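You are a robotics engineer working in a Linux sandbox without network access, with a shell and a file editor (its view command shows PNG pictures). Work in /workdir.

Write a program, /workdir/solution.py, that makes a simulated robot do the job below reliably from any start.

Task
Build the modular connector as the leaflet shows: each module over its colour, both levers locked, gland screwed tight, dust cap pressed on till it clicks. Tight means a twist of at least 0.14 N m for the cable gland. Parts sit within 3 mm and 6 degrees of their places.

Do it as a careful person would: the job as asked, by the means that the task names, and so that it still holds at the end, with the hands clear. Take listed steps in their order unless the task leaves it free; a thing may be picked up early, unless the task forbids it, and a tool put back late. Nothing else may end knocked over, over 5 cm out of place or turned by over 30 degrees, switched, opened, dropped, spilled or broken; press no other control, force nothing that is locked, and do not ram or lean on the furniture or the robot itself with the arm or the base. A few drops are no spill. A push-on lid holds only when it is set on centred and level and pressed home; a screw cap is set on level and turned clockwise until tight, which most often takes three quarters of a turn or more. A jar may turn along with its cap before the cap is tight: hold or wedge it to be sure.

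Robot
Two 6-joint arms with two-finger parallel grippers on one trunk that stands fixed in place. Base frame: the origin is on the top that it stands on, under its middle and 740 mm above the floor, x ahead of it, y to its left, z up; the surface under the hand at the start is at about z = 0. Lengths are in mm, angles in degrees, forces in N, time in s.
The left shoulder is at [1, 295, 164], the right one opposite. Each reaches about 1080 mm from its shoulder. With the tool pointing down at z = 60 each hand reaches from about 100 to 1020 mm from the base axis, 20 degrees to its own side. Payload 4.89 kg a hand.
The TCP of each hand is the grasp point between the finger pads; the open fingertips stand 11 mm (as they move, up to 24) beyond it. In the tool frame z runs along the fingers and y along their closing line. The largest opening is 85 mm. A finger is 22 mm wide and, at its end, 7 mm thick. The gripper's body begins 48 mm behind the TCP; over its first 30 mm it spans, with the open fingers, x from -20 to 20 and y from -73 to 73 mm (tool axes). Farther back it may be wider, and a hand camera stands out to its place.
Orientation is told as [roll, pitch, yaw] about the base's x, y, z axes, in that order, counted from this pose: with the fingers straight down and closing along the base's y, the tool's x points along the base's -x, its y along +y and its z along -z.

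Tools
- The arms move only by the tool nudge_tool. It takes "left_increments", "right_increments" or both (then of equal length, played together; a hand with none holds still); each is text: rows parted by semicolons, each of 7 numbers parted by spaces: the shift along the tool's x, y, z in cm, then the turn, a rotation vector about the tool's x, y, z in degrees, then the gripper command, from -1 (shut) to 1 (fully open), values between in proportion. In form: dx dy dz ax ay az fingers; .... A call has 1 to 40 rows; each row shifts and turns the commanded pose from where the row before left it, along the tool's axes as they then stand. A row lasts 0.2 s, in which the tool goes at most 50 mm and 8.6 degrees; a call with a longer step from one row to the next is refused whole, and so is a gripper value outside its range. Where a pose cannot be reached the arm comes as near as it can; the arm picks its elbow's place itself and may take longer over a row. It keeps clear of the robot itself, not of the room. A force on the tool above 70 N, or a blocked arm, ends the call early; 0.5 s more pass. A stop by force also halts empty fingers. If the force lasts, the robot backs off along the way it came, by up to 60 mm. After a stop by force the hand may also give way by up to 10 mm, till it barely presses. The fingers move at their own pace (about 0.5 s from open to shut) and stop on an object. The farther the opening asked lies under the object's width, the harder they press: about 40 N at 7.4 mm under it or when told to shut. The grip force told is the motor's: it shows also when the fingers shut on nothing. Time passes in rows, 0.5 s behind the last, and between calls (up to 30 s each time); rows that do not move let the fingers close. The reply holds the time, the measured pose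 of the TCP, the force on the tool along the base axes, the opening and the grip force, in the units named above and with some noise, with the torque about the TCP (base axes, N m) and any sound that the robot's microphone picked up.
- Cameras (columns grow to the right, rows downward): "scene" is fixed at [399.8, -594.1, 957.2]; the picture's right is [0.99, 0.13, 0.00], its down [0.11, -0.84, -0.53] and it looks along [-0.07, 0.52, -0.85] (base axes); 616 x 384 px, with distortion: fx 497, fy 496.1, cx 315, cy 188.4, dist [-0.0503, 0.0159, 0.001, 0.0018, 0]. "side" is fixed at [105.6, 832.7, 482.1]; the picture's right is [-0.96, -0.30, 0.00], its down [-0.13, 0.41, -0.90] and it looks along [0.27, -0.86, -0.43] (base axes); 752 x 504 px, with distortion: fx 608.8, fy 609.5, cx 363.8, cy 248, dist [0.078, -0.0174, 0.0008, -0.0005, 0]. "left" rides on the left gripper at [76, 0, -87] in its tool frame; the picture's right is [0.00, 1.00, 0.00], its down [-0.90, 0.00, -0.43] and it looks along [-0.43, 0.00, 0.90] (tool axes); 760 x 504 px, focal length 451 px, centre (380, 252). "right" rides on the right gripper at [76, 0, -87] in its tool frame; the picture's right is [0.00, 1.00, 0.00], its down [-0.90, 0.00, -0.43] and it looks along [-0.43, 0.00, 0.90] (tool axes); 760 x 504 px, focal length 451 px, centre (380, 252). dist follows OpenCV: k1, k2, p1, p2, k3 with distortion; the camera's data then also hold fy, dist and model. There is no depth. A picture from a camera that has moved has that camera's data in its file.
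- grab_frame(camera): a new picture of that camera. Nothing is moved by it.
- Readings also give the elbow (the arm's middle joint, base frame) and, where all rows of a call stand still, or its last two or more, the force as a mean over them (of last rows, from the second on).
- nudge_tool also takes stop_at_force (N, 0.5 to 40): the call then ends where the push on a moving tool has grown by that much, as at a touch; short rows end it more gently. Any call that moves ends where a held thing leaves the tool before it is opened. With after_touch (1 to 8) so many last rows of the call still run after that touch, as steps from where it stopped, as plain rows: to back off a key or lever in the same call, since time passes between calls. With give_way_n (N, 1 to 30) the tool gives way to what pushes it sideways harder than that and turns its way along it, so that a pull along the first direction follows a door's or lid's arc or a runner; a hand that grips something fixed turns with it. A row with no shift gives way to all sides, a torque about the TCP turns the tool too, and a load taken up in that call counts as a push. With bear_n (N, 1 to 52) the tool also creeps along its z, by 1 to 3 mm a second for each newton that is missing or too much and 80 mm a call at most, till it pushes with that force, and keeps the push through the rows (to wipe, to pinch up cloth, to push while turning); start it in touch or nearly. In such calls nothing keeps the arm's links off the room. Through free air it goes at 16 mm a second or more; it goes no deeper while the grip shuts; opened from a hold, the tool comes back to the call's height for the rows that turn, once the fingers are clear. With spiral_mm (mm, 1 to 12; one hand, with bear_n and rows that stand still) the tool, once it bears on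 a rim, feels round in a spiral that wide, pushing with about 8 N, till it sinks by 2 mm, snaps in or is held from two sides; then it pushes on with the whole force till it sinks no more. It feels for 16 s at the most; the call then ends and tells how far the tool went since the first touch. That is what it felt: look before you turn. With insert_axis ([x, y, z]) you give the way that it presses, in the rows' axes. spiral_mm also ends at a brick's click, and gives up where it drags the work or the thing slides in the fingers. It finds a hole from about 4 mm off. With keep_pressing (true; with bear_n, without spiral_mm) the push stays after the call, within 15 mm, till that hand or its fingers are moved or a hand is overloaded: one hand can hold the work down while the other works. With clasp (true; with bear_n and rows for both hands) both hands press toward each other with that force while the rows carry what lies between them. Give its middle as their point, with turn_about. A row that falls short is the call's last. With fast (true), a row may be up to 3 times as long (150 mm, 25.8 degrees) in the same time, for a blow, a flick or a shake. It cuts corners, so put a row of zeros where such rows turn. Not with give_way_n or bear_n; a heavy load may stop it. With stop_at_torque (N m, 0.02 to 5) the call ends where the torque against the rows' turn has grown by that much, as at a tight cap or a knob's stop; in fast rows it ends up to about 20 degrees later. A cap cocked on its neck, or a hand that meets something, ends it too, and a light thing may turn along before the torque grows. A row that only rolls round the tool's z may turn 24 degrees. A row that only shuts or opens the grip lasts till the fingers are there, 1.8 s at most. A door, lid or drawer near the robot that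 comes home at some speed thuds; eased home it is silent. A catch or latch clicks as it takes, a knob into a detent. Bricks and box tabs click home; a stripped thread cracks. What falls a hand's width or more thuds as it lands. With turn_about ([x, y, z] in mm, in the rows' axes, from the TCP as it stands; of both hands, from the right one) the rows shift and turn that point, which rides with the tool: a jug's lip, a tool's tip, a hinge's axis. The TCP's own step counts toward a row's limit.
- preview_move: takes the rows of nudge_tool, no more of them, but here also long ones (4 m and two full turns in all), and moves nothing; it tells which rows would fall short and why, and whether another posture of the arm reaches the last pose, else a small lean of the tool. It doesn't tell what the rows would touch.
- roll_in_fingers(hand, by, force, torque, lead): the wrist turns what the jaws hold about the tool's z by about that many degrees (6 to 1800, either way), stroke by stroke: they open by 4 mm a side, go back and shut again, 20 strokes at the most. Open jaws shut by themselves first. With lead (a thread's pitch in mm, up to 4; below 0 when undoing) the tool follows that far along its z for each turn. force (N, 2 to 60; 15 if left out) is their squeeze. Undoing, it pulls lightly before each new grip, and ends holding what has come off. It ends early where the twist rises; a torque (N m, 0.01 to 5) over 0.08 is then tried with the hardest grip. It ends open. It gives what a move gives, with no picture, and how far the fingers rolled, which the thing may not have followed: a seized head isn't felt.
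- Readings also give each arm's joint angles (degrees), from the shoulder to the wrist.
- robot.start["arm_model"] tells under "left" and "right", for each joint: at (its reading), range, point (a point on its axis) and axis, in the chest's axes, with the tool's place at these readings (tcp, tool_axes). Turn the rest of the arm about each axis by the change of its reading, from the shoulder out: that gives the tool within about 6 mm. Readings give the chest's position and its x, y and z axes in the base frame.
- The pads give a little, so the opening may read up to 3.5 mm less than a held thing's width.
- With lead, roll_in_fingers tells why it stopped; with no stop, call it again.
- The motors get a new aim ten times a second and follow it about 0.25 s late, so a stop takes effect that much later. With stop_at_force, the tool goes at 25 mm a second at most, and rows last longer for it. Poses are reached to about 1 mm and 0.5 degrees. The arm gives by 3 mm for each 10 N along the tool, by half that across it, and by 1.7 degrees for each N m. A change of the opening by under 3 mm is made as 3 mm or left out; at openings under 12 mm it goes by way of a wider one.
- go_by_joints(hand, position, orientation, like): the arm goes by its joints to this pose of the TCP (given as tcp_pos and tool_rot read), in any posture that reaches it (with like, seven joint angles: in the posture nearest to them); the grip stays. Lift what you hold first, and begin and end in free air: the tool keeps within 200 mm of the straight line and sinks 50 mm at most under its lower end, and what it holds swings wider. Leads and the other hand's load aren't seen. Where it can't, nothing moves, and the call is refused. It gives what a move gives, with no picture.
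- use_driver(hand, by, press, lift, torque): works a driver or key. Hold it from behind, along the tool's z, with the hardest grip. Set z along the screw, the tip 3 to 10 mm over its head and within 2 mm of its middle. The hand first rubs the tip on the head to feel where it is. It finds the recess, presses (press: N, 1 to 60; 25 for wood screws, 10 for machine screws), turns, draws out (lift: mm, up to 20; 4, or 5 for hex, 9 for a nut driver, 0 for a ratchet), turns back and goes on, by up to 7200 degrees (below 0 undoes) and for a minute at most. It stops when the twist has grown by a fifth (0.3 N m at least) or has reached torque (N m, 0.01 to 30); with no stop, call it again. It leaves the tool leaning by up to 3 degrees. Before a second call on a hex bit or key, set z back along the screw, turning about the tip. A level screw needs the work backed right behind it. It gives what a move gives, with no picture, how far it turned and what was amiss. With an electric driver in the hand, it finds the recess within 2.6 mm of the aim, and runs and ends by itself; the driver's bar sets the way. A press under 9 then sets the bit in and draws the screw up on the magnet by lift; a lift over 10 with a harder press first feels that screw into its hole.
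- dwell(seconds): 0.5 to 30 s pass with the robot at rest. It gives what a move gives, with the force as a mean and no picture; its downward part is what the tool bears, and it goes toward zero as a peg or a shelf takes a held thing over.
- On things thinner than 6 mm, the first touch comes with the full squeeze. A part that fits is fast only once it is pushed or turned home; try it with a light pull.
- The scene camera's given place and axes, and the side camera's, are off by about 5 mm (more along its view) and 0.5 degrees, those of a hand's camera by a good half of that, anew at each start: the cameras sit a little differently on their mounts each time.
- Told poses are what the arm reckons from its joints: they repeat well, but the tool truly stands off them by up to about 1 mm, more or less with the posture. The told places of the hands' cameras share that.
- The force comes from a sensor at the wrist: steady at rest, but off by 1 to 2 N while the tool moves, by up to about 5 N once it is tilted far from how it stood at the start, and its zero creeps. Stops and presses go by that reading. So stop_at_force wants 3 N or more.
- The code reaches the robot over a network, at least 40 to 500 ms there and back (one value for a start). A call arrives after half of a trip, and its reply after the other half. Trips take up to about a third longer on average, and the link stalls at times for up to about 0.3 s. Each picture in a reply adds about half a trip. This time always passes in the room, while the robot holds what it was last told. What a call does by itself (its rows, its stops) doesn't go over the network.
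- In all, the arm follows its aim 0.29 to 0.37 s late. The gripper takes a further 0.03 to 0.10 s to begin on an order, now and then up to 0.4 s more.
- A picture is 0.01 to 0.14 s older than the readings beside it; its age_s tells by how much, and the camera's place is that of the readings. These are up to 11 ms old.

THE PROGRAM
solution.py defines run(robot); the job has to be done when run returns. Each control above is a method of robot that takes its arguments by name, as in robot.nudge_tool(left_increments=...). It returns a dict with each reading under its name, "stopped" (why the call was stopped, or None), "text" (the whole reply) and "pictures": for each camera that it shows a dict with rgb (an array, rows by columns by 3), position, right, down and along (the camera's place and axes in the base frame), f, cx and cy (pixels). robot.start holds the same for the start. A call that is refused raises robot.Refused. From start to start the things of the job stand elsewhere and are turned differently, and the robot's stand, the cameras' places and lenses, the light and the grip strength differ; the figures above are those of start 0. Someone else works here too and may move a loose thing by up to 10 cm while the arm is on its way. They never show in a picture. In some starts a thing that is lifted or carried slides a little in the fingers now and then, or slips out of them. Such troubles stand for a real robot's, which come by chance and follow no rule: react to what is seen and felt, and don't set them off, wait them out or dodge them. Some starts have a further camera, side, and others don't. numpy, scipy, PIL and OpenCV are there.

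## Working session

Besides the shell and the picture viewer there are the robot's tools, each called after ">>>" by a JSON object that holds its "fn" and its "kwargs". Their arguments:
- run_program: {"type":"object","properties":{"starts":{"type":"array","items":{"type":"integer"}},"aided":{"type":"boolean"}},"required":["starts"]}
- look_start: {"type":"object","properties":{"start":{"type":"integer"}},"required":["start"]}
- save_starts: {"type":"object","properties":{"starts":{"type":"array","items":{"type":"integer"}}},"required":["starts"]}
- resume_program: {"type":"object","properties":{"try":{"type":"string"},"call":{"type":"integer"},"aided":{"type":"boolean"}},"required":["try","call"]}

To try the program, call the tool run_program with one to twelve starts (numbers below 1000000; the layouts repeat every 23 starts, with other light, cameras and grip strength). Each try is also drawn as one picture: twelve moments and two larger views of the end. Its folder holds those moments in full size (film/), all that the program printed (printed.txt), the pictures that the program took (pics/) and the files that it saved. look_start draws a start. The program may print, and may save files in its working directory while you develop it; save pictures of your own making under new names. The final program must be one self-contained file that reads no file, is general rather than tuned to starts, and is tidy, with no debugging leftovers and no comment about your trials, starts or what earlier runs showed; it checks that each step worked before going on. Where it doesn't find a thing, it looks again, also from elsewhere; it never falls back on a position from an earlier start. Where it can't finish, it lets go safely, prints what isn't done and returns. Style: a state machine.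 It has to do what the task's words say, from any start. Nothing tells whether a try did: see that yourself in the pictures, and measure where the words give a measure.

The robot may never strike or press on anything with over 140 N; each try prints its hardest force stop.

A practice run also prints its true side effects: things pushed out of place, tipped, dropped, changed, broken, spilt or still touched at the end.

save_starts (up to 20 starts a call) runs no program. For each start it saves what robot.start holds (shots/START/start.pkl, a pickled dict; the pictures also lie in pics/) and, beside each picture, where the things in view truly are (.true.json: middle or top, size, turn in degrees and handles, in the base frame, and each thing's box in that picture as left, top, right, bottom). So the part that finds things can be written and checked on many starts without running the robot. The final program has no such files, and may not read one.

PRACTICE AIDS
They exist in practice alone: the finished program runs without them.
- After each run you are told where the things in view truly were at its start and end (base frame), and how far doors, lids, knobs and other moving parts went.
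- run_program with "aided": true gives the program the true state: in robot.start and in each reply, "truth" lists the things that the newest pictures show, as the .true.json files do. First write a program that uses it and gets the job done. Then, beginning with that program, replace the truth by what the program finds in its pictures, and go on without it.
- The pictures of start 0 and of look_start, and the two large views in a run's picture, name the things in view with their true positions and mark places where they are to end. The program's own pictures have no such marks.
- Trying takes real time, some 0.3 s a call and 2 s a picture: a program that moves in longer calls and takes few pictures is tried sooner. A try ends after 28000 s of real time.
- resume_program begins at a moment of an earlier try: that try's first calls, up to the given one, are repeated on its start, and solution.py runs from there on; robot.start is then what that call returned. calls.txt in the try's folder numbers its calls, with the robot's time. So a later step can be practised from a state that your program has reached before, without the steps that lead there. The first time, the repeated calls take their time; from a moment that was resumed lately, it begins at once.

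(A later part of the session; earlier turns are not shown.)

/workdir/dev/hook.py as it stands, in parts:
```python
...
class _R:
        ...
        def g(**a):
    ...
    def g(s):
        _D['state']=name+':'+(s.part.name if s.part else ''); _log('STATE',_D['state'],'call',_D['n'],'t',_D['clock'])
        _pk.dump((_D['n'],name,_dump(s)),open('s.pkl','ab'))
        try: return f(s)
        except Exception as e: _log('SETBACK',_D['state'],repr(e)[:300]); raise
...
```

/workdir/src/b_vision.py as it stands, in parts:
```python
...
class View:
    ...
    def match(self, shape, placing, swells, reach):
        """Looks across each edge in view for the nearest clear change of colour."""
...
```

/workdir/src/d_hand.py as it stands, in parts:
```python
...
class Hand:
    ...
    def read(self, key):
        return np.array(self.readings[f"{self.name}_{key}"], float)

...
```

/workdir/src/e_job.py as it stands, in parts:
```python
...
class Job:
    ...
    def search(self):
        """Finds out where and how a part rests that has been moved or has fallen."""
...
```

>>> {"fn": "run_program", "kwargs": {"starts": [108,109,110,111,112,113], "aided": true}}

```text
start 108: the program ran to its end; ended at 1916 s after 1382 calls; force stops 0; side effects: none; picture: runs/054_start108/film.png
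truly, at the start (base frame, mm): base housing middle [259.0, -25.0, 17.0], turned -79.0 degrees; module frame middle [173.0, 153.0, 13.0], turned -99.0 degrees; guide pin middle [375.0, -60.0, 29.0], turned -90.0 degrees; guide bush middle [375.0, -100.0, 25.0], turned -90.0 degrees; power module middle [386.0, -170.0, 18.0], turned -79.0 degrees; pin module middle [242.0, -194.0, 18.0], turned -75.0 degrees; air module middle [322.0, -222.0, 18.0], turned -102.0 degrees; signal module middle [219.0, -317.0, 18.0], turned -113.0 degrees; control module middle [441.0, -255.0, 18.0], turned -102.0 degrees; earth module middle [181.0, -237.0, 18.0], turned -76.0 degrees; profile gasket middle [306.0, 163.0, 11.0], turned -1.0 degrees; connector hood middle [451.0, 252.0, 29.0], turned -80.0 degrees; cable gland middle [176.0, 362.0, 23.0], turned -77.0 degrees; dust cap middle [337.0, 53.0, 7.0], turned -58.0 degrees; leaflet middle [619.0, 70.0, 133.0], turned -88.0 degrees; parts carton middle [695.0, -420.0, 75.0], turned -92.0 degrees
truly, at the end (base frame, mm): base housing middle [229.0, -25.0, 17.0], turned -79.0 degrees; module frame middle [459.0, -120.0, 13.0], turned -99.0 degrees; guide pin middle [375.0, -60.0, 29.0], turned -90.0 degrees; guide bush middle [375.0, -100.0, 25.0], turned -90.0 degrees; power module middle [160.0, -60.0, 18.0], turned -78.0 degrees; pin module middle [239.0, -198.0, 18.0], turned -77.0 degrees; air module middle [322.0, -222.0, 18.0], turned -102.0 degrees; signal module middle [219.0, -317.0, 18.0], turned -113.0 degrees; control module middle [461.0, -260.0, 18.0], turned 63.0 degrees; earth module middle [181.0, -237.0, 18.0], turned -76.0 degrees; profile gasket middle [312.0, 155.0, 13.0], turned -9.0 degrees; connector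 hood middle [440.0, 301.0, 29.0], turned 86.0 degrees; cable gland middle [461.0, 120.0, 23.0], turned -121.0 degrees; dust cap middle [315.0, 126.0, 7.0], turned -9.0 degrees; right locking lever middle [246.0, -109.0, 16.0], turned to -0.0 degrees (shut 0.0, open 52.0); left locking lever middle [212.0, 59.0, 16.0], turned to -0.0 degrees (shut 0.0, open 52.0)
truly, parts that move: right locking lever turns from 0 (shut) to 52 (open) degrees: -0 at the start, -0 to -0 on the way, -0 at the end; left locking lever turns from 0 (shut) to 52 (open) degrees: -0 at the start, -0 to -0 on the way, -0 at the end
The connector is built.

start 109: the program crashed; ended at 2432 s after 1501 calls; force stops 0; side effects: none; picture: runs/054_start109/film.png
truly, at the start (base frame, mm): base housing middle [248.0, -60.0, 17.0], turned -120.0 degrees; module frame middle [177.0, 290.0, 13.0], turned -76.0 degrees; guide pin middle [375.0, -60.0, 29.0], turned -90.0 degrees; guide bush middle [375.0, -100.0, 25.0], turned -90.0 degrees; power module middle [361.0, -184.0, 18.0], turned -94.0 degrees; pin module middle [255.0, -193.0, 18.0], turned -101.0 degrees; air module middle [424.0, -306.0, 18.0], turned -60.0 degrees; signal module middle [365.0, -304.0, 18.0], turned -104.0 degrees; control module middle [438.0, -231.0, 18.0], turned -123.0 degrees; earth module middle [368.0, -260.0, 18.0], turned -90.0 degrees; profile gasket middle [208.0, 146.0, 11.0], turned 32.0 degrees; connector hood middle [425.0, 263.0, 29.0], turned -74.0 degrees; cable gland middle [380.0, 406.0, 23.0], turned -75.0 degrees; dust cap middle [370.0, 25.0, 7.0], turned -78.0 degrees; parts carton middle [695.0, -420.0, 75.0], turned -92.0 degrees; leaflet middle [636.0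, 47.0, 133.0], turned -74.0 degrees
truly, at the end (base frame, mm): base housing middle [225.0, 27.0, 17.0], turned -120.0 degrees; module frame middle [163.0, 295.0, 13.0], turned -88.0 degrees; guide pin middle [375.0, -60.0, 29.0], turned -90.0 degrees; guide bush middle [375.0, -100.0, 25.0], turned -90.0 degrees; power module middle [462.0, -20.0, 18.0], turned -153.0 degrees; pin module middle [255.0, -193.0, 18.0], turned -101.0 degrees; air module middle [424.0, -306.0, 18.0], turned -60.0 degrees; signal module middle [365.0, -304.0, 18.0], turned -104.0 degrees; control module middle [588.0, -222.0, 8.0], turned -77.0 degrees; earth module middle [368.0, -260.0, 18.0], turned -90.0 degrees; profile gasket middle [135.0, 129.0, 9.0], turned 41.0 degrees; connector hood middle [213.0, 165.0, 31.0], turned -100.0 degrees; cable gland middle [427.0, 84.0, 15.0], turned -155.0 degrees; dust cap middle [460.0, 261.0, 7.0], turned -175.0 degrees; left locking lever middle [267.0, 101.0, 16.0], turned to -0.0 degrees (shut 0.0, open 52.0); gasket rest middle [153.0, 156.0, 4.0], turned 53.0 degrees
truly, parts that move: right locking lever turns from 0 (shut) to 52 (open) degrees: -0 at the start, -0 to -0 on the way, -0 at the end; left locking lever turns from 0 (shut) to 52 (open) degrees: -0 at the start, -0 to -0 on the way, -0 at the end
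solution.py:351: RuntimeWarning: invalid value encountered in log
  off_light = np.log(colours.sum(-1) / colour.sum()) / gloss
call limit

start 110: the program ran to its end; ended at 2073 s after 1120 calls; force stops 0; side effects: none; picture: runs/054_start110/film.png
truly, at the start (base frame, mm): base housing middle [245.0, -83.0, 17.0], turned -72.0 degrees; module frame middle [283.0, 269.0, 13.0], turned -81.0 degrees; guide pin middle [375.0, -60.0, 29.0], turned -90.0 degrees; guide bush middle [375.0, -100.0, 25.0], turned -90.0 degrees; power module middle [436.0, -143.0, 18.0], turned -84.0 degrees; pin module middle [379.0, -188.0, 18.0], turned -110.0 degrees; air module middle [484.0, -209.0, 18.0], turned -89.0 degrees; signal module middle [229.0, -353.0, 18.0], turned -76.0 degrees; control module middle [419.0, -286.0, 18.0], turned -83.0 degrees; earth module middle [190.0, -244.0, 18.0], turned -112.0 degrees; profile gasket middle [233.0, 107.0, 11.0], turned 20.0 degrees; connector hood middle [382.0, 239.0, 29.0], turned -77.0 degrees; cable gland middle [394.0, 402.0, 23.0], turned -90.0 degrees; dust cap middle [427.0, -72.0, 7.0], turned -78.0 degrees; leaflet middle [654.0, -20.0, 133.0], turned -101.0 degrees; parts carton middle [695.0, -420.0, 75.0], turned -92.0 degrees
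truly, at the end (base frame, mm): base housing middle [245.0, -83.0, 17.0], turned -72.0 degrees; module frame middle [228.0, 272.0, 13.0], turned -127.0 degrees; guide pin middle [375.0, -60.0, 29.0], turned -90.0 degrees; guide bush middle [375.0, -100.0, 25.0], turned -90.0 degrees; power module middle [460.0, -280.0, 18.0], turned 73.0 degrees; pin module middle [379.0, -188.0, 18.0], turned -110.0 degrees; air module middle [484.0, -209.0, 18.0], turned -89.0 degrees; signal module middle [229.0, -353.0, 18.0], turned -76.0 degrees; control module middle [160.0, -140.0, 18.0], turned 15.0 degrees; earth module middle [190.0, -244.0, 18.0], turned -112.0 degrees; profile gasket middle [201.0, 97.0, 8.0], turned 37.0 degrees; connector hood middle [459.0, 140.0, 29.0], turned -143.0 degrees; cable gland middle [304.0, 282.0, 15.0], turned 168.0 degrees; dust cap middle [380.0, -320.0, 7.0], turned 117.0 degrees; right locking lever middle [271.0, -164.0, 16.0], turned to -0.0 degrees (shut 0.0, open 52.0); left locking lever middle [219.0, -2.0, 16.0], turned to -0.0 degrees (shut 0.0, open 52.0)
truly, parts that move: right locking lever turns from 0 (shut) to 52 (open) degrees: -0 at the start, -0 to -0 on the way, -0 at the end; left locking lever turns from 0 (shut) to 52 (open) degrees: -0 at the start, -0 to -0 on the way, -0 at the end
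solution.py:351: RuntimeWarning: invalid value encountered in log
  off_light = np.log(colours.sum(-1) / colour.sum()) / gloss
The connector is built.

start 111: the program crashed; ended at 1961 s after 1501 calls; force stops 0; side effects: none; picture: runs/054_start111/film.png
truly, at the start (base frame, mm): base housing middle [239.0, -61.0, 17.0], turned -60.0 degrees; module frame middle [230.0, 244.0, 13.0], turned -82.0 degrees; guide pin middle [375.0, -60.0, 29.0], turned -90.0 degrees; guide bush middle [375.0, -100.0, 25.0], turned -90.0 degrees; power module middle [455.0, -131.0, 18.0], turned -67.0 degrees; pin module middle [329.0, -181.0, 18.0], turned -69.0 degrees; air module middle [434.0, -271.0, 18.0], turned -125.0 degrees; signal module middle [242.0, -197.0, 18.0], turned -73.0 degrees; control module middle [450.0, -205.0, 18.0], turned -115.0 degrees; earth module middle [271.0, -299.0, 18.0], turned -109.0 degrees; profile gasket middle [249.0, 87.0, 11.0], turned -10.0 degrees; connector hood middle [394.0, 244.0, 29.0], turned -62.0 degrees; cable gland middle [216.0, 378.0, 23.0], turned -73.0 degrees; dust cap middle [383.0, 70.0, 7.0], turned -61.0 degrees; leaflet middle [650.0, -2.0, 133.0], turned -85.0 degrees; parts carton middle [695.0, -420.0, 75.0], turned -92.0 degrees
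truly, at the end (base frame, mm): base housing middle [229.0, -61.0, 17.0], turned -60.0 degrees; module frame middle [230.0, 244.0, 13.0], turned -82.0 degrees; guide pin middle [375.0, -60.0, 29.0], turned -90.0 degrees; guide bush middle [375.0, -100.0, 25.0], turned -89.0 degrees; power module middle [566.0, 373.0, 8.0], turned 105.0 degrees; pin module middle [322.0, -191.0, 18.0], turned -74.0 degrees; air module middle [434.0, -271.0, 18.0], turned -125.0 degrees; signal module middle [242.0, -197.0, 18.0], turned -73.0 degrees; control module middle [461.0, 100.0, 18.0], turned -164.0 degrees; earth module middle [271.0, -299.0, 18.0], turned -109.0 degrees; profile gasket middle [251.0, 86.0, 20.0], turned -9.0 degrees; connector hood middle [360.0, 261.0, 29.0], turned -79.0 degrees; cable gland middle [341.0, 78.0, 16.0], turned -96.0 degrees; dust cap middle [440.0, 20.0, 7.0], turned -30.0 degrees; gasket rest middle [243.0, 86.0, 4.0], turned -10.0 degrees; left locking lever middle [186.0, 13.0, 16.0], turned to -0.0 degrees (shut 0.0, open 52.0)
truly, parts that move: right locking lever turns from 0 (shut) to 52 (open) degrees: -0 at the start, -0 to -0 on the way, -0 at the end; left locking lever turns from 0 (shut) to 52 (open) degrees: -0 at the start, -0 to -0 on the way, -0 at the end
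call limit

start 112: the program crashed; ended at 2557 s after 1501 calls; force stops 0; side effects: none; picture: runs/054_start112/film.png
truly, at the start (base frame, mm): base housing middle [290.0, -68.0, 17.0], turned -74.0 degrees; module frame middle [203.0, 265.0, 13.0], turned -62.0 degrees; guide pin middle [375.0, -60.0, 29.0], turned -90.0 degrees; guide bush middle [375.0, -100.0, 25.0], turned -90.0 degrees; power module middle [428.0, -130.0, 18.0], turned -116.0 degrees; pin module middle [290.0, -187.0, 18.0], turned -104.0 degrees; air module middle [478.0, -201.0, 18.0], turned -94.0 degrees; signal module middle [316.0, -309.0, 18.0], turned -78.0 degrees; control module middle [357.0, -220.0, 18.0], turned -61.0 degrees; earth module middle [353.0, -271.0, 18.0], turned -94.0 degrees; profile gasket middle [264.0, 85.0, 11.0], turned 20.0 degrees; connector hood middle [414.0, 256.0, 29.0], turned -106.0 degrees; cable gland middle [410.0, 372.0, 23.0], turned -118.0 degrees; dust cap middle [390.0, 55.0, 7.0], turned -93.0 degrees; leaflet middle [658.0, -22.0, 133.0], turned -84.0 degrees; parts carton middle [695.0, -420.0, 75.0], turned -92.0 degrees
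truly, at the end (base frame, mm): base housing middle [290.0, -68.0, 17.0], turned -74.0 degrees; module frame middle [161.0, -40.0, 13.0], turned -62.0 degrees; guide pin middle [375.0, -60.0, 29.0], turned -90.0 degrees; guide bush middle [375.0, -100.0, 25.0], turned -90.0 degrees; power module middle [460.0, -101.0, 18.0], turned -89.0 degrees; pin module middle [290.0, -187.0, 18.0], turned -104.0 degrees; air module middle [478.0, -201.0, 18.0], turned -94.0 degrees; signal module middle [316.0, -309.0, 18.0], turned -78.0 degrees; control module middle [460.0, -20.0, 18.0], turned 32.0 degrees; earth module middle [353.0, -271.0, 18.0], turned -94.0 degrees; profile gasket middle [210.0, 102.0, 9.0], turned -69.0 degrees; connector hood middle [421.0, 221.0, 29.0], turned -109.0 degrees; cable gland middle [261.0, 116.0, 15.0], turned -139.0 degrees; dust cap middle [219.0, 581.0, 12.0], turned -73.0 degrees; gasket rest middle [267.0, 76.0, 4.0], turned 18.0 degrees; left locking lever middle [267.0, 14.0, 16.0], turned to -0.0 degrees (shut 0.0, open 52.0)
truly, parts that move: right locking lever turns from 0 (shut) to 52 (open) degrees: -0 at the start, -0 to -0 on the way, -0 at the end; left locking lever turns from 0 (shut) to 52 (open) degrees: -0 at the start, -0 to -0 on the way, -0 at the end
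call limit

start 113: the program ran to its end; ended at 1749 s after 1101 calls; force stops 0; side effects: none; picture: runs/054_start113/film.png
truly, at the start (base frame, mm): base housing middle [282.0, -77.0, 17.0], turned -77.0 degrees; module frame middle [247.0, 300.0, 13.0], turned -94.0 degrees; guide pin middle [375.0, -60.0, 29.0], turned -90.0 degrees; guide bush middle [375.0, -100.0, 25.0], turned -90.0 degrees; power module middle [462.0, -92.0, 18.0], turned -90.0 degrees; pin module middle [184.0, -133.0, 18.0], turned -62.0 degrees; air module middle [436.0, -294.0, 18.0], turned -70.0 degrees; signal module middle [437.0, -181.0, 18.0], turned -99.0 degrees; control module middle [338.0, -311.0, 18.0], turned -54.0 degrees; earth module middle [363.0, -181.0, 18.0], turned -118.0 degrees; profile gasket middle [392.0, 114.0, 11.0], turned 36.0 degrees; connector hood middle [420.0, 272.0, 29.0], turned -76.0 degrees; cable gland middle [309.0, 263.0, 23.0], turned -95.0 degrees; dust cap middle [281.0, 116.0, 7.0], turned -60.0 degrees; parts carton middle [695.0, -420.0, 75.0], turned -92.0 degrees; leaflet middle [653.0, -8.0, 133.0], turned -90.0 degrees
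truly, at the end (base frame, mm): base housing middle [282.0, -77.0, 17.0], turned -77.0 degrees; module frame middle [247.0, 300.0, 13.0], turned -94.0 degrees; guide pin middle [375.0, -60.0, 29.0], turned -90.0 degrees; guide bush middle [375.0, -100.0, 25.0], turned -90.0 degrees; power module middle [461.0, -101.0, 18.0], turned -19.0 degrees; pin module middle [184.0, -133.0, 18.0], turned -62.0 degrees; air module middle [436.0, -294.0, 18.0], turned -70.0 degrees; signal module middle [437.0, -181.0, 18.0], turned -99.0 degrees; control module middle [340.0, -320.0, 18.0], turned -154.0 degrees; earth module middle [379.0, -171.0, 8.0], turned -105.0 degrees; profile gasket middle [392.0, 113.0, 11.0], turned 36.0 degrees; connector hood middle [439.0, 282.0, 29.0], turned 146.0 degrees; cable gland middle [160.0, 80.0, 23.0], turned 33.0 degrees; dust cap middle [219.0, 160.0, 7.0], turned 35.0 degrees; right locking lever middle [302.0, -160.0, 16.0], turned to -0.0 degrees (shut 0.0, open 52.0); left locking lever middle [263.0, 6.0, 16.0], turned to -0.0 degrees (shut 0.0, open 52.0)
truly, parts that move: right locking lever turns from 0 (shut) to 52 (open) degrees: -0 at the start, -0 to -0 on the way, -0 at the end; left locking lever turns from 0 (shut) to 52 (open) degrees: -0 at the start, -0 to -0 on the way, -0 at the end
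The connector is built.
```

```bash
cd /workdir; python3 tmp/rc2.py 054 | cut -c1-520
```

```text
== 054_start108 Fgla@146
 cable gland T[189,269,15] 44t93 0.85p1[189,269,-137]#33 Fgla@261 => OK
 cable gland T[340,-16,15] -161t93 0.85p1[340,-17,-71]#45 Fgla@334 T[400,41,15] 168t93 0.9p1[400,41,-101]#48 Fgla@360 => OK
 cable gland T[493,53,15] 90t93 0.77p1[493,54,179]#60 Fgla@430 => OK
 yellow module T[392,-260,8] -148t88 0.92p1[392,-260,32]#75 Fyel@520 => OK
 black module T[269,-169,8] -138t88 0.75p1[269,-168,42]#90 Fbla@609 T[180,-120,8] -168t88 0.82p1[180,-120,12]#93 Fbla@635 => OK
 hood T[399,274,29] -132t180 0.94p2[399,274,-131]#108 Fhoo@730 Fhoo@743 => OK
 hood T[406,201,32] 26t177 0.73p2[406,202,-154]#120 Fhoo@818 Fhoo@832 => OK T[310,119,7] -30t0 0.58p0[311,119,-102]#136 !the fingers met something on  0.57p1[309,114,-104]#147 Fcap@967 !the fingers missed it') T[315,125,7] -9t0 0.72p0[315,126,-98]#162 Fcap@1037 Fcap@1052 0.6p0[315,125,-98]#167 Fcap@1068 !the fingers met something on  T[315,126,7] -9t0 0.63p0[315,126,-99]#176 Fcap@1113 !no hand can get at it') => FAILED no hand can get at it T[312,155,13] -9t13 0.56p0[312,155,-9]#180 !the fingers met something on  0
== 054_start109 !the colours on the base canno !the colours on the base canno
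 cable gland T[299,305,15] -115t93 0.9p1[299,305,157]#33 Fgla@145 => OK
 cable gland T[415,87,15] 127t93 0.87p1[415,87,35]#51 Fgla@243 => OK
 cable gland T[438,68,15] 84t93 0.9p1[439,68,-5]#63 Fgla@311 T[460,120,15] 24t93 0.76p1[460,120,-66]#66 Fgla@337 => OK
 yellow module T[588,-222,8] -77t88 0.93p1[588,-222,104]#81 Fyel@424 !no hand can get at it') 0.88p1[588,-222,104]#96 Fyel@488 !no hand can get at it') 0.89p1[588,-222,104]#105 Fyel@527 !no hand can get at it') => FAILED no hand can get at it
 black module T[271,-124,18] -62t180 0.84p2[272,-124,-63]#117 Fbla@587 T[460,40,8] -93t88 0.86p1[460,41,87]#120 Fbla@636 => OK
 hood T[213,165,31] -99t107 0.23p1[220,188,82]#153 !it is nowhere to be seen') 0.2p1[219,187,82]#186 !it is nowhere to be seen') 0.22p1[220,188,-98]#213 !it is nowhere to be seen') => it is nowhere to be seen Fcap@1051 T[441,61,13] -140t93 0.95p1[442,60,118]#219 Fcap@1095 !the fingers missed it') T[441,61,13] -141t93 0.95p1[442,61,-62]#228 Fcap@1140
 dust cap 0.9p2[504,108,-120]#246 Fcap@1237 T[453,200,12] 179t90 0.99p1[453,200,-91]#249 Fcap@1263 => OK T[135,128,9] 42t13 0.47p1[293,-2,-120]#292 Fgas@1458 T[135,129,9] 41t13
== 054_start110
 cable gland T[313,270,15] 172t93 0.87p1[313,271,81]#25 Fgla@108 Fmod@108 Fgla@108 Fmod@108 Fgla@108 Fmod@108 !no hand can get at it') 0.83p1[313,271,80]#34 Fgla@148 Fmod@148 Fgla@148 Fmod@148 Fgla@148 !no hand can get at it') 0.8p1[313,271,81]#37 Fgla@163 Fmod@163 Fgla@163 Fmod@163 Fgla@163 Fmod@163 !no hand can get at it') => FAILED no hand can get at it
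 yellow module T[305,-219,8] 75t88 0.94p1[305,-219,75]#55 Fyel@248 T[320,-281,8] 15t88 0.87p1[320,-281,15]#58 Fyel@275 => OK
 black module T[507,-141,19] -102t84 0.7p2[511,-141,-102]#85 Fbla@416 T[460,-278,19] 168t84 0.74p2[461,-279,166]#88 Fbla@441 T[460,-281,8] 164t88 0.89p1[460,-282,-16]#91 Fbla@468 T[400,-280,8] 104t88 0.84p1[401,-280,-77]#94 Fbla@493 => OK
 hood T[322,164,29] -36t0 0.94p0[323,165,-36]#109 => OK
 hood T[291,142,33] -54t10 0.44p1[270,172,-54]#136 Fhoo@698 !the fingers missed it') T[292,144,33] -53t10 0.59p0[295,147,-53]#151 0.58p0[296,147,-53]#156 Fhoo@787 => OK
 dust cap 1.01p2[447,-3,-72]#171 Fcap@870 T[375,-259,12] 168t90 1.0p1[375,-259,78]#174 Fcap@895 => OK T[170,124,8] 0t7 0.62p1[171,124,-180]#181 Fgas@943
 gasket T[201,97,8] 37t9 0.58p1[202,98,-143]#205 Fgas@1060 Fmod@1060 Fgla@1060 Fmod@1060 Fgla@1060 Fmod@1060 !no hand can get at it') 0.56p1[201,97,-143]#214 Fgas@1100 Fmod@1100 Fgla@1100 Fmod@1100 Fgla@1100 !no hand can get at it') 0.56p1[202,98,-143]#217 Fgas@1115 Fmod@1115 Fgla@1115 Fmod@1115 Fgla@1115 Fmod@1115 !no hand can get at it') => no hand can get at it
== 054_start111
 cable gland T[247,375,15] 17t93 0.84p1[247,375,105]#25 Fgla@115 T[460,319,15] -163t93 0.84p1[461,319,-75]#34 Fgla@212 => OK
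 cable gland T[339,79,19] -88t71 !it is nowhere to be seen') !it is nowhere to be seen') !it is nowhere to be seen') => FAILED it is nowhere to be seen
 yellow module T[375,-145,11] -92t87 0.84p1[375,-145,15]#106 Fyel@546 T[459,-40,8] 106t88 0.92p1[459,-40,-75]#109 Fyel@572 => OK
 black module T[349,-155,8] 69t88 0.8p1[349,-155,69]#124 Fbla@656 0.77p1[349,-156,69]#128 Fbla@680 !it slipped out of the fingers T[453,17,8] 20t88 0.82p1[452,17,20]#146 Fbla@771 !it slipped out of the fingers T[479,61,8] -54t88 0.85p1[480,61,126]#155 Fbla@821 => OK
 hood T[509,337,29] -62t180 0.98p2[509,336,-62]#170 Fhoo@916 Fhoo@931 => OK
 hood T[463,232,27] 11t95 0.62p1[463,234,11]#182 Fhoo@1005 Fhoo@1018 => OK !the fingers met something on  T[383,70,7] -61t0 0.86p0[383,70,-60]#196
 dust cap T[415,71,7] -61t0 0.92p0[415,71,-60]#208 => OK
 gasket T[244,102,10] -11t17 0.29p1[223,-49,-60]#252 Fgas@1382 T[251,86,20] -9t8
== 054_start112
 cable gland T[342,151,15] 74t93 0.85p1[342,150,-106]#25 Fgla@107 => OK
 cable gland T[466,91,15] 35t93 0.84p1[466,91,127]#43 Fgla@205 T[421,120,15] 95t93 0.85p1[421,120,-172]#46 Fgla@231 => OK
 cable gland T[261,116,15] -139t93 0.65p1[261,117,132]#64 Fgla@324 Fmod@324 0.7p1[260,116,132]#69 Fgla@356 !no hand can get at it') 0.65p1[261,117,132]#93 Fgla@460 !no hand can get at it') 0.62p1[261,117,132]#105 Fgla@511 !no hand can get at it') => FAILED no hand can get at it
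 yellow module T[410,-83,8] -178t88 0.78p1[409,-83,2]#117 Fyel@572 Fbla@572 T[439,-130,18] -124t0 0.84p0[439,-130,-124]#121 T[410,-83,8] -178t88 0.81p1[409,-83,2]#124 Fyel@600 Fbla@600 0.87p1[409,-83,2]#129 Fyel@629 => OK
 black module T[483,-115,8] 1t88 0.88p1[483,-116,-179]#144 Fbla@723 => OK
 hood T[367,246,29] -98t0 0.96p0[368,246,-98]#159 => OK
 hood T[322,225,29] -125t180 0.9p2[322,225,-125]#171 Fhoo@877 Fhoo@891 !the fingers missed it') T[215,256,27] 89t95 0.61p1[213,256,89]#186 Fhoo@978 Fhoo@991 !the left arm cannot settle') T[205,274,27] 101t95 0.58p1[204,273,101]#195 Fhoo@1050 Fhoo@1069 => OK T[219,581,12] -73t90 0.01p1[353,-282,-95]#220 !it is nowhere to be seen') 0.06p0[225,566,-74]#236 !it is nowhere to be seen') 0.01p1[352,-283,-101]#270 !it is nowhere to be seen') 0.01p1[353,-283,-100]#292 !it is nowhere to be seen') => FAILED it is nowhere to b
== 054_start113
 cable gland T[333,361,15] 148t93 0.87p1[333,360,-121]#25 Fgla@115 => OK
 cable gland T[149,169,15] -3t93 0.87p1[149,169,177]#37 Fgla@183 => OK
 cable gland T[214,60,15] -55t93 0.88p1[215,60,33]#49 Fgla@250 => OK
 yellow module T[396,-214,18] -154t180 0.82p2[396,-215,-155]#70 Fyel@369 T[361,-260,18] 56t180 0.93p2[361,-260,56]#73 Fyel@396 T[341,-260,8] -94t88 0.91p1[341,-261,86]#76 Fyel@421 => OK
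 black module T[530,-83,8] 71t88 0.79p1[530,-84,71]#102 Fbla@562 T[460,-60,8] -169t88 0.74p1[461,-60,-170]#105 Fbla@587 => OK
 hood T[387,206,27] -57t95 0.56p1[386,205,123]#129 Fhoo@721 Fhoo@739 => OK
 hood T[428,226,27] -124t95 0.77p1[426,226,56]#141 Fhoo@816 Fhoo@830 => OK
 dust cap 0.97p2[310,119,-76]#156 Fcap@919 T[260,120,12] 164t90 1.0p1[261,121,-107]#159 Fcap@946 => OK T[398,93,11] 24t0 0.56p1[397,92,-156]#169 Fgas@1012
 gasket T[394,109,11] 32t0 0.93p0[394,109,-148]#175 => OK
```

```bash
cd /workdir; cat > tmp/slips.py <<'E'
import glob,re,sys
n=0
for d in sorted(glob.glob('/workdir/runs/*')):
    try: L=open(d+'/log.txt').read().splitlines()
    except: continue
    st=''; g=None
    for i,l in enumerate(L):
        if l.startswith('STATE'): st=l.split(' call')[0][6:]
        if l.startswith('     .'):
            m=re.match(r'\s+\. (\d+) (\S+) (.) \[(\S+?)\]',l)
            if not m: continue
            f=re.search(r' w (\S+) (\S+)',l)
            if float(f.group(2))>15 and g is None: g=(m.group(4),float(m.group(2)))
            if 'left the tool' in l and g and 'DROPPED' not in ' '.join(L[i:i+3]):
                print(d.split('/')[-1],st,'grip at',[round(float(x)) for x in g[0].split(',')],'lost at',[round(float(x)) for x in m.group(4).split(',')],'after %.1f s'%(float(m.group(2))-g[1]))
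            if float(f.group(2))<5: g=None
E
python3 tmp/slips.py
```

```text
030_start53 tighten:cable gland grip at [258, -59, 122] lost at [258, -59, 122] after 0.0 s
032_start61 grasp:module frame grip at [317, 265, 36] lost at [316, 264, 143] after 1.8 s
037_start64 aim:blue module grip at [484, -212, 44] lost at [254, -107, 149] after 4.4 s
037_start69 fetch:cable gland grip at [258, 354, 168] lost at [258, 354, 168] after 0.0 s
043_start71 grasp:cable gland grip at [209, 376, 41] lost at [209, 375, 146] after 2.0 s
043_start80 grasp:blue module grip at [434, -227, 44] lost at [434, -227, 154] after 1.7 s
043_start80 grasp:hood grip at [437, 281, 50] lost at [437, 281, 152] after 1.7 s
044_start84 fetch:guide bush grip at [439, -71, 27] lost at [408, -75, 150] after 5.1 s
044_start86 fetch:dust cap grip at [454, 5, 28] lost at [453, 52, 150] after 8.1 s
046_start90 fetch:green module grip at [364, -181, 46] lost at [362, -181, 151] after 1.8 s
049_start201 aim:hood grip at [424, 263, 50] lost at [387, 134, 154] after 4.3 s
049_start203 aim:yellow module grip at [449, -208, 44] lost at [286, -120, 154] after 5.6 s
049_start203 aim:yellow module grip at [338, -203, 44] lost at [318, -176, 153] after 4.5 s
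049_start203 grasp:hood grip at [393, 244, 51] lost at [394, 244, 141] after 2.3 s
049_start206 grasp:hood grip at [421, 300, 50] lost at [421, 299, 154] after 1.7 s
049_start209 aim:hood grip at [412, 287, 51] lost at [379, 161, 153] after 3.4 s
050_start201 fetch:hood grip at [458, 215, 53] lost at [459, 215, 218] after 2.2 s
051_start106 grasp:module frame grip at [218, 299, 35] lost at [219, 299, 126] after 1.7 s
051_start106 fetch:hood grip at [292, 93, 48] lost at [366, 112, 220] after 6.4 s
051_start107 fetch:module frame grip at [300, 261, 128] lost at [300, 260, 162] after 5.6 s
053_start212 aim:yellow module grip at [413, -269, 43] lost at [283, -144, 152] after 4.1 s
053_start212 grasp:cable gland grip at [357, 415, 42] lost at [356, 415, 161] after 1.9 s
053_start212 fetch:cable gland grip at [428, 321, 27] lost at [416, 258, 179] after 10.2 s
053_start215 grasp:yellow module grip at [362, -222, 43] lost at [362, -222, 135] after 2.0 s
053_start215 grasp:cable gland grip at [227, 406, 41] lost at [227, 405, 129] after 1.8 s
054_start108 aim:cable gland grip at [421, 60, 41] lost at [384, 24, 150] after 3.5 s
054_start111 grasp:black module grip at [444, 3, 43] lost at [444, 3, 150] after 2.0 s
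054_start111 fetch:black module grip at [457, 18, 23] lost at [456, -6, 150] after 4.6 s
```

```bash
cd /workdir; grep -l "gasket Setback('it slipped" runs/*/log.txt; ls runs | wc -l; python3 tmp/rc2.py 054 | grep -o "gasket T.*\|T\[[0-9,-]*\] [0-9-]*t[0-9]* [0-9.]*p[0-9]\[[0-9,-]*\]#[0-9]* Fgas.*" | cut -c1-700; python3 tmp/rc2.py 054_start108 | tail -1 | cut -c500-1200; cat tmp/cr2.py
```

```text
runs/026_start29/log.txt
runs/026_start46/log.txt
runs/037_start63/log.txt
runs/043_start77/log.txt
runs/043_start78/log.txt
runs/045_start101/log.txt
runs/053_start222/log.txt
148
T[135,128,9] 42t13 0.47p1[293,-2,-120]#292 Fgas@1458 T[135,129,9] 41t13
T[170,124,8] 0t7 0.62p1[171,124,-180]#181 Fgas@943
gasket T[201,97,8] 37t9 0.58p1[202,98,-143]#205 Fgas@1060 Fmod@1060 Fgla@1060 Fmod@1060 Fgla@1060 Fmod@1060 !no hand can get at it') 0.56p1[201,97,-143]#214 Fgas@1100 Fmod@1100 Fgla@1100 Fmod@1100 Fgla@1100 !no hand can get at it') 0.56p1[202,98,-143]#217 Fgas@1115 Fmod@1115 Fgla@1115 Fmod@1115 Fgla@1115 Fmod@1115 !no hand can get at it') => no hand can get at it
gasket T[244,102,10] -11t17 0.29p1[223,-49,-60]#252 Fgas@1382 T[251,86,20] -9t8
T[398,93,11] 24t0 0.56p1[397,92,-156]#169 Fgas@1012
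gasket T[394,109,11] 32t0 0.93p0[394,109,-148]#175 => OK
s met something on  0.55p0[312,155,-9]#206 !the fingers met something on  0.57p0[312,155,-9]#226 Fgas@1329 Fmod@1329 !the fingers met something on  0.56p0[312,155,-9]#233 !the fingers met something on  => the fingers met something on their way down
# usage: cr2.py cols mm RUN:x,y,z:n,n ... crops round a given place
exec(open('/workdir/tmp/off.py').read())
out=[]; mm=float(sys.argv[2])
for a in sys.argv[3:]:
    d,c0,ns=a.split(':'); R=recs(d)
    for k in map(int,ns.split(',')):
            v=mkview(R[k]); q=carry(inv(v.camera),eval(c0)); c=v.pixels(q); s=380/(mm*v.focal/q[2])
            M=np.array([[s,0,190-s*c[0]],[0,s,190-s*c[1]]]); im=cv2.warpAffine(v.image[...,::-1].clip(0,255).astype(np.uint8),M,(380,380),flags=cv2.INTER_CUBIC)
            out.append(label(im,f'{d[-2:]}#{k}'))
n=int(sys.argv[1]); out+=[out[0]*0]*(-len(out)%n)
cv2.imwrite('/workdir/tmp/m.png',np.vstack([np.hstack(out[i:i+n]) for i in range(0,len(out),n)]))
```

```bash
cd /workdir; tail -30 runs/054_start109/log.txt | grep -v "^     p" | cut -c1-200 | tail -22; tail -32 runs/054_start111/log.txt | grep -v "^     p" | cut -c1-200; python3 tmp/cr2.py 4 260 054_start108:312,155,10:206 054_start109:135,128,9:292,291 054_start110:201,97,8:205 054_start111:244,102,10:252,251,250 054_start110:170,124,8:181
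```

```text
     . 1471 2385.4 l [224.6,26.7,34.4] [-0.1,0.0,-120.2] [1.1,0.7,1.4] T 0.02 w 66.4 0.1   
     . 1472 2386.9 l [224.2,26.9,79.5] [0.0,0.0,-120.2] [1.3,0.3,1.1] T -0.01 w 66.4 0.0   
STATE next: call 1472 t 2386.9
STATE locate:gasket call 1472 t 2386.9
STATE search:gasket call 1472 t 2386.9
     . 1475 2394.4 l [292.9,11.5,174.4] [0.3,20.1,90.0] [0.3,1.4,1.2] T -0.03 w 85.1 0.1   
   pic 294 call 1476 truth [135.0, 129.0, 9.0] 41.0 tilt 13 in tool [-167.2  157.3  115.8]
     . 1479 2398.7 l [307.2,-2.4,175.3] [0.3,19.8,0.2] [0.1,1.3,1.4] T 0.07 w 85.1 0.1   
   pic 295 call 1480 truth [135.0, 129.0, 9.0] 41.0 tilt 13 in tool [105.3 130.9 215.3]
     . 1483 2402.9 l [292.9,-16.1,174.7] [0.2,19.7,-90.0] [1.4,0.4,1.5] T 0.11 w 85.1 0.0   
   pic 296 call 1484 truth [135.0, 129.0, 9.0] 41.0 tilt 13 in tool [  80.8 -158.6  204.4]
    traces [(0.33, 1, [231.0, 38.0, -120.0]), (0.29, 1, [216.0, 16.0, -120.0]), (0.21, 1, [222.0, 36.0, -120.0])]
     . 1486 2409.8 l [350.1,229.7,260.4] [-0.3,0.2,-19.9] [0.2,0.3,1.7] T 0.02 w 85.1 0.0   
     . 1487 2412.9 r [351.2,-228.8,260.9] [0.3,-0.1,20.0] [1.0,-0.6,1.0] T 0.01 w 84.7 0.0   
     . 1488 2416.1 l [226.2,104.8,618.8] [0.4,0.1,-40.0] [1.1,0.9,1.3] T 0.01 w 85.1 0.1   
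     . 1491 2420.0 r [207.7,161.1,173.8] [0.1,20.2,90.1] [2.2,0.1,0.8] T -0.12 w 84.7 0.0   
   pic 297 call 1492 truth [135.0, 129.0, 9.0] 41.0 tilt 13 in tool [-26.9  72.5 165.8]
     . 1495 2424.2 r [222.4,146.6,175.1] [0.4,19.9,-0.1] [0.2,-0.7,0.3] T -0.01 w 84.7 0.1   
   pic 298 call 1496 truth [135.0, 129.0, 9.0] 41.0 tilt 13 in tool [ 25.6 -19.1 185.8]
     . 1499 2428.5 r [207.8,132.6,174.6] [-0.2,19.7,-89.8] [0.3,-0.4,-0.2] T 0.05 w 84.7 0.1   
   pic 299 call 1500 truth [135.0, 129.0, 9.0] 41.0 tilt 13 in tool [-59.  -72.3 155. ]
    traces [(0.41, 1, [134.0, 129.0, -138.0]), (0.36, 1, [137.0, 132.0, -138.0]), (0.28, 1, [123.0, 119.0, -138.0])]
   pic 263 call 1447 truth [251.0, 86.0, 20.0] -9.0 tilt 8 in tool [ 74.5  86.8 292.3]
     . 1450 1892.9 r [419.1,249.8,269.9] [0.0,20.0,0.1] [0.1,0.8,0.7] T 0.01 w 85.0 0.0   
   pic 264 call 1451 truth [251.0, 86.0, 20.0] -9.0 tilt 8 in tool [  72.8 -163.5  292.4]
     . 1454 1894.9 r [289.7,250.4,270.6] [0.1,20.0,0.1] [0.2,1.0,1.3] T 0.01 w 85.0 0.1   
   pic 265 call 1455 truth [251.0, 86.0, 20.0] -9.0 tilt 8 in tool [ -49.1 -164.8  248.5]
    traces [(0.39, 0, [248.0, 81.0, -14.0]), (0.33, 1, [221.0, -48.0, -60.0]), (0.32, 1, [237.0, -74.0, -59.0])]
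     . 1458 1907.1 r [248.6,94.3,175.8] [0.2,19.8,90.2] [-0.2,1.1,1.8] T -0.02 w 85.0 0.1   
   pic 266 call 1459 truth [251.0, 86.0, 20.0] -9.0 tilt 8 in tool [-45.   -2.9 149.4]
     . 1462 1910.7 r [262.5,80.6,174.3] [-0.4,20.0,-0.5] [0.0,0.8,1.3] T 0.01 w 85.0 0.1   
   pic 267 call 1463 truth [251.0, 86.0, 20.0] -9.0 tilt 8 in tool [-41.9   6.3 148.9]
     . 1466 1914.3 r [248.6,67.0,175.3] [0.0,20.0,-89.8] [-0.7,-1.0,-1.1] T -0.06 w 85.0 0.1   
   pic 268 call 1467 truth [251.0, 86.0, 20.0] -9.0 tilt 8 in tool [-35.3   2.5 152.4]
    traces [(0.52, 0, [251.0, 85.0, -10.0]), (0.43, 1, [250.0, 87.0, -9.0]), (0.41, 0, [246.0, 86.0, -10.0])]
     . 1469 1921.1 r [349.3,-231.5,258.1] [0.3,0.1,19.9] [-0.6,-0.2,0.8] T -0.03 w 85.0 0.0   
     . 1470 1924.0 l [349.8,230.0,260.9] [0.0,-0.1,-19.9] [0.3,0.4,0.7] T 0.0 w 84.7 0.1   
     . 1471 1926.9 r [225.8,-106.1,620.6] [-0.2,-0.2,40.1] [0.0,-0.2,0.2] T -0.02 w 85.0 0.0   
     . 1474 1931.3 l [220.8,-34.7,175.0] [0.1,20.1,90.1] [0.1,0.7,0.1] T 0.01 w 84.7 0.0   
   pic 269 call 1475 truth [251.0, 86.0, 20.0] -9.0 tilt 8 in tool [-166.6  -30.6  104. ]
     . 1478 1934.9 l [235.8,-47.7,174.7] [0.4,19.9,-0.1] [0.1,0.7,0.3] T 0.06 w 84.7 0.0   
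   pic 270 call 1479 truth [251.0, 86.0, 20.0] -9.0 tilt 8 in tool [-66.7 132.7 141.3]
     . 1482 1938.5 l [221.6,-62.6,175.0] [-0.2,19.7,-89.9] [0.6,0.3,-0.1] T 0.02 w 84.7 0.2   
   pic 271 call 1483 truth [251.0, 86.0, 20.0] -9.0 tilt 8 in tool [ 87.6  30.3 195.9]
    traces [(0.29, 1, [223.0, -51.0, -60.0]), (0.25, 1, [237.0, -76.0, -60.0]), (0.24, 1, [224.0, -50.0, -60.0])]
     . 1486 1946.6 l [242.6,-69.1,174.7] [-0.2,20.1,89.9] [-0.3,0.3,0.7] T 0.05 w 84.7 0.0   
   pic 272 call 1487 truth [251.0, 86.0, 20.0] -9.0 tilt 8 in tool [-198.8   -7.8   92. ]
     . 1490 1950.2 l [256.5,-83.4,175.0] [0.1,19.9,0.1] [0.7,0.8,0.2] T 0.05 w 84.7 0.1   
   pic 273 call 1491 truth [251.0, 86.0, 20.0] -9.0 tilt 8 in tool [-47.9 169.2 147.8]
     . 1494 1953.9 l [243.2,-97.8,174.9] [-0.3,20.0,-90.1] [0.5,0.5,0.0] T 0.01 w 84.7 0.1   
   pic 274 call 1495 truth [251.0, 86.0, 20.0] -9.0 tilt 8 in tool [119.7   8.6 208.4]
    traces [(0.24, 1, [221.0, -50.0, -58.0]), (0.24, 1, [222.0, -44.0, -61.0]), (0.22, 1, [228.0, -65.0, -59.0])]
     . 1498 1960.4 l [249.5,319.6,269.6] [0.2,19.7,0.1] [0.6,0.7,0.6] T 0.04 w 84.7 0.0   
   pic 275 call 1499 truth [251.0, 86.0, 20.0] -9.0 tilt 8 in tool [ -85.2 -234.4  233.8]
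```

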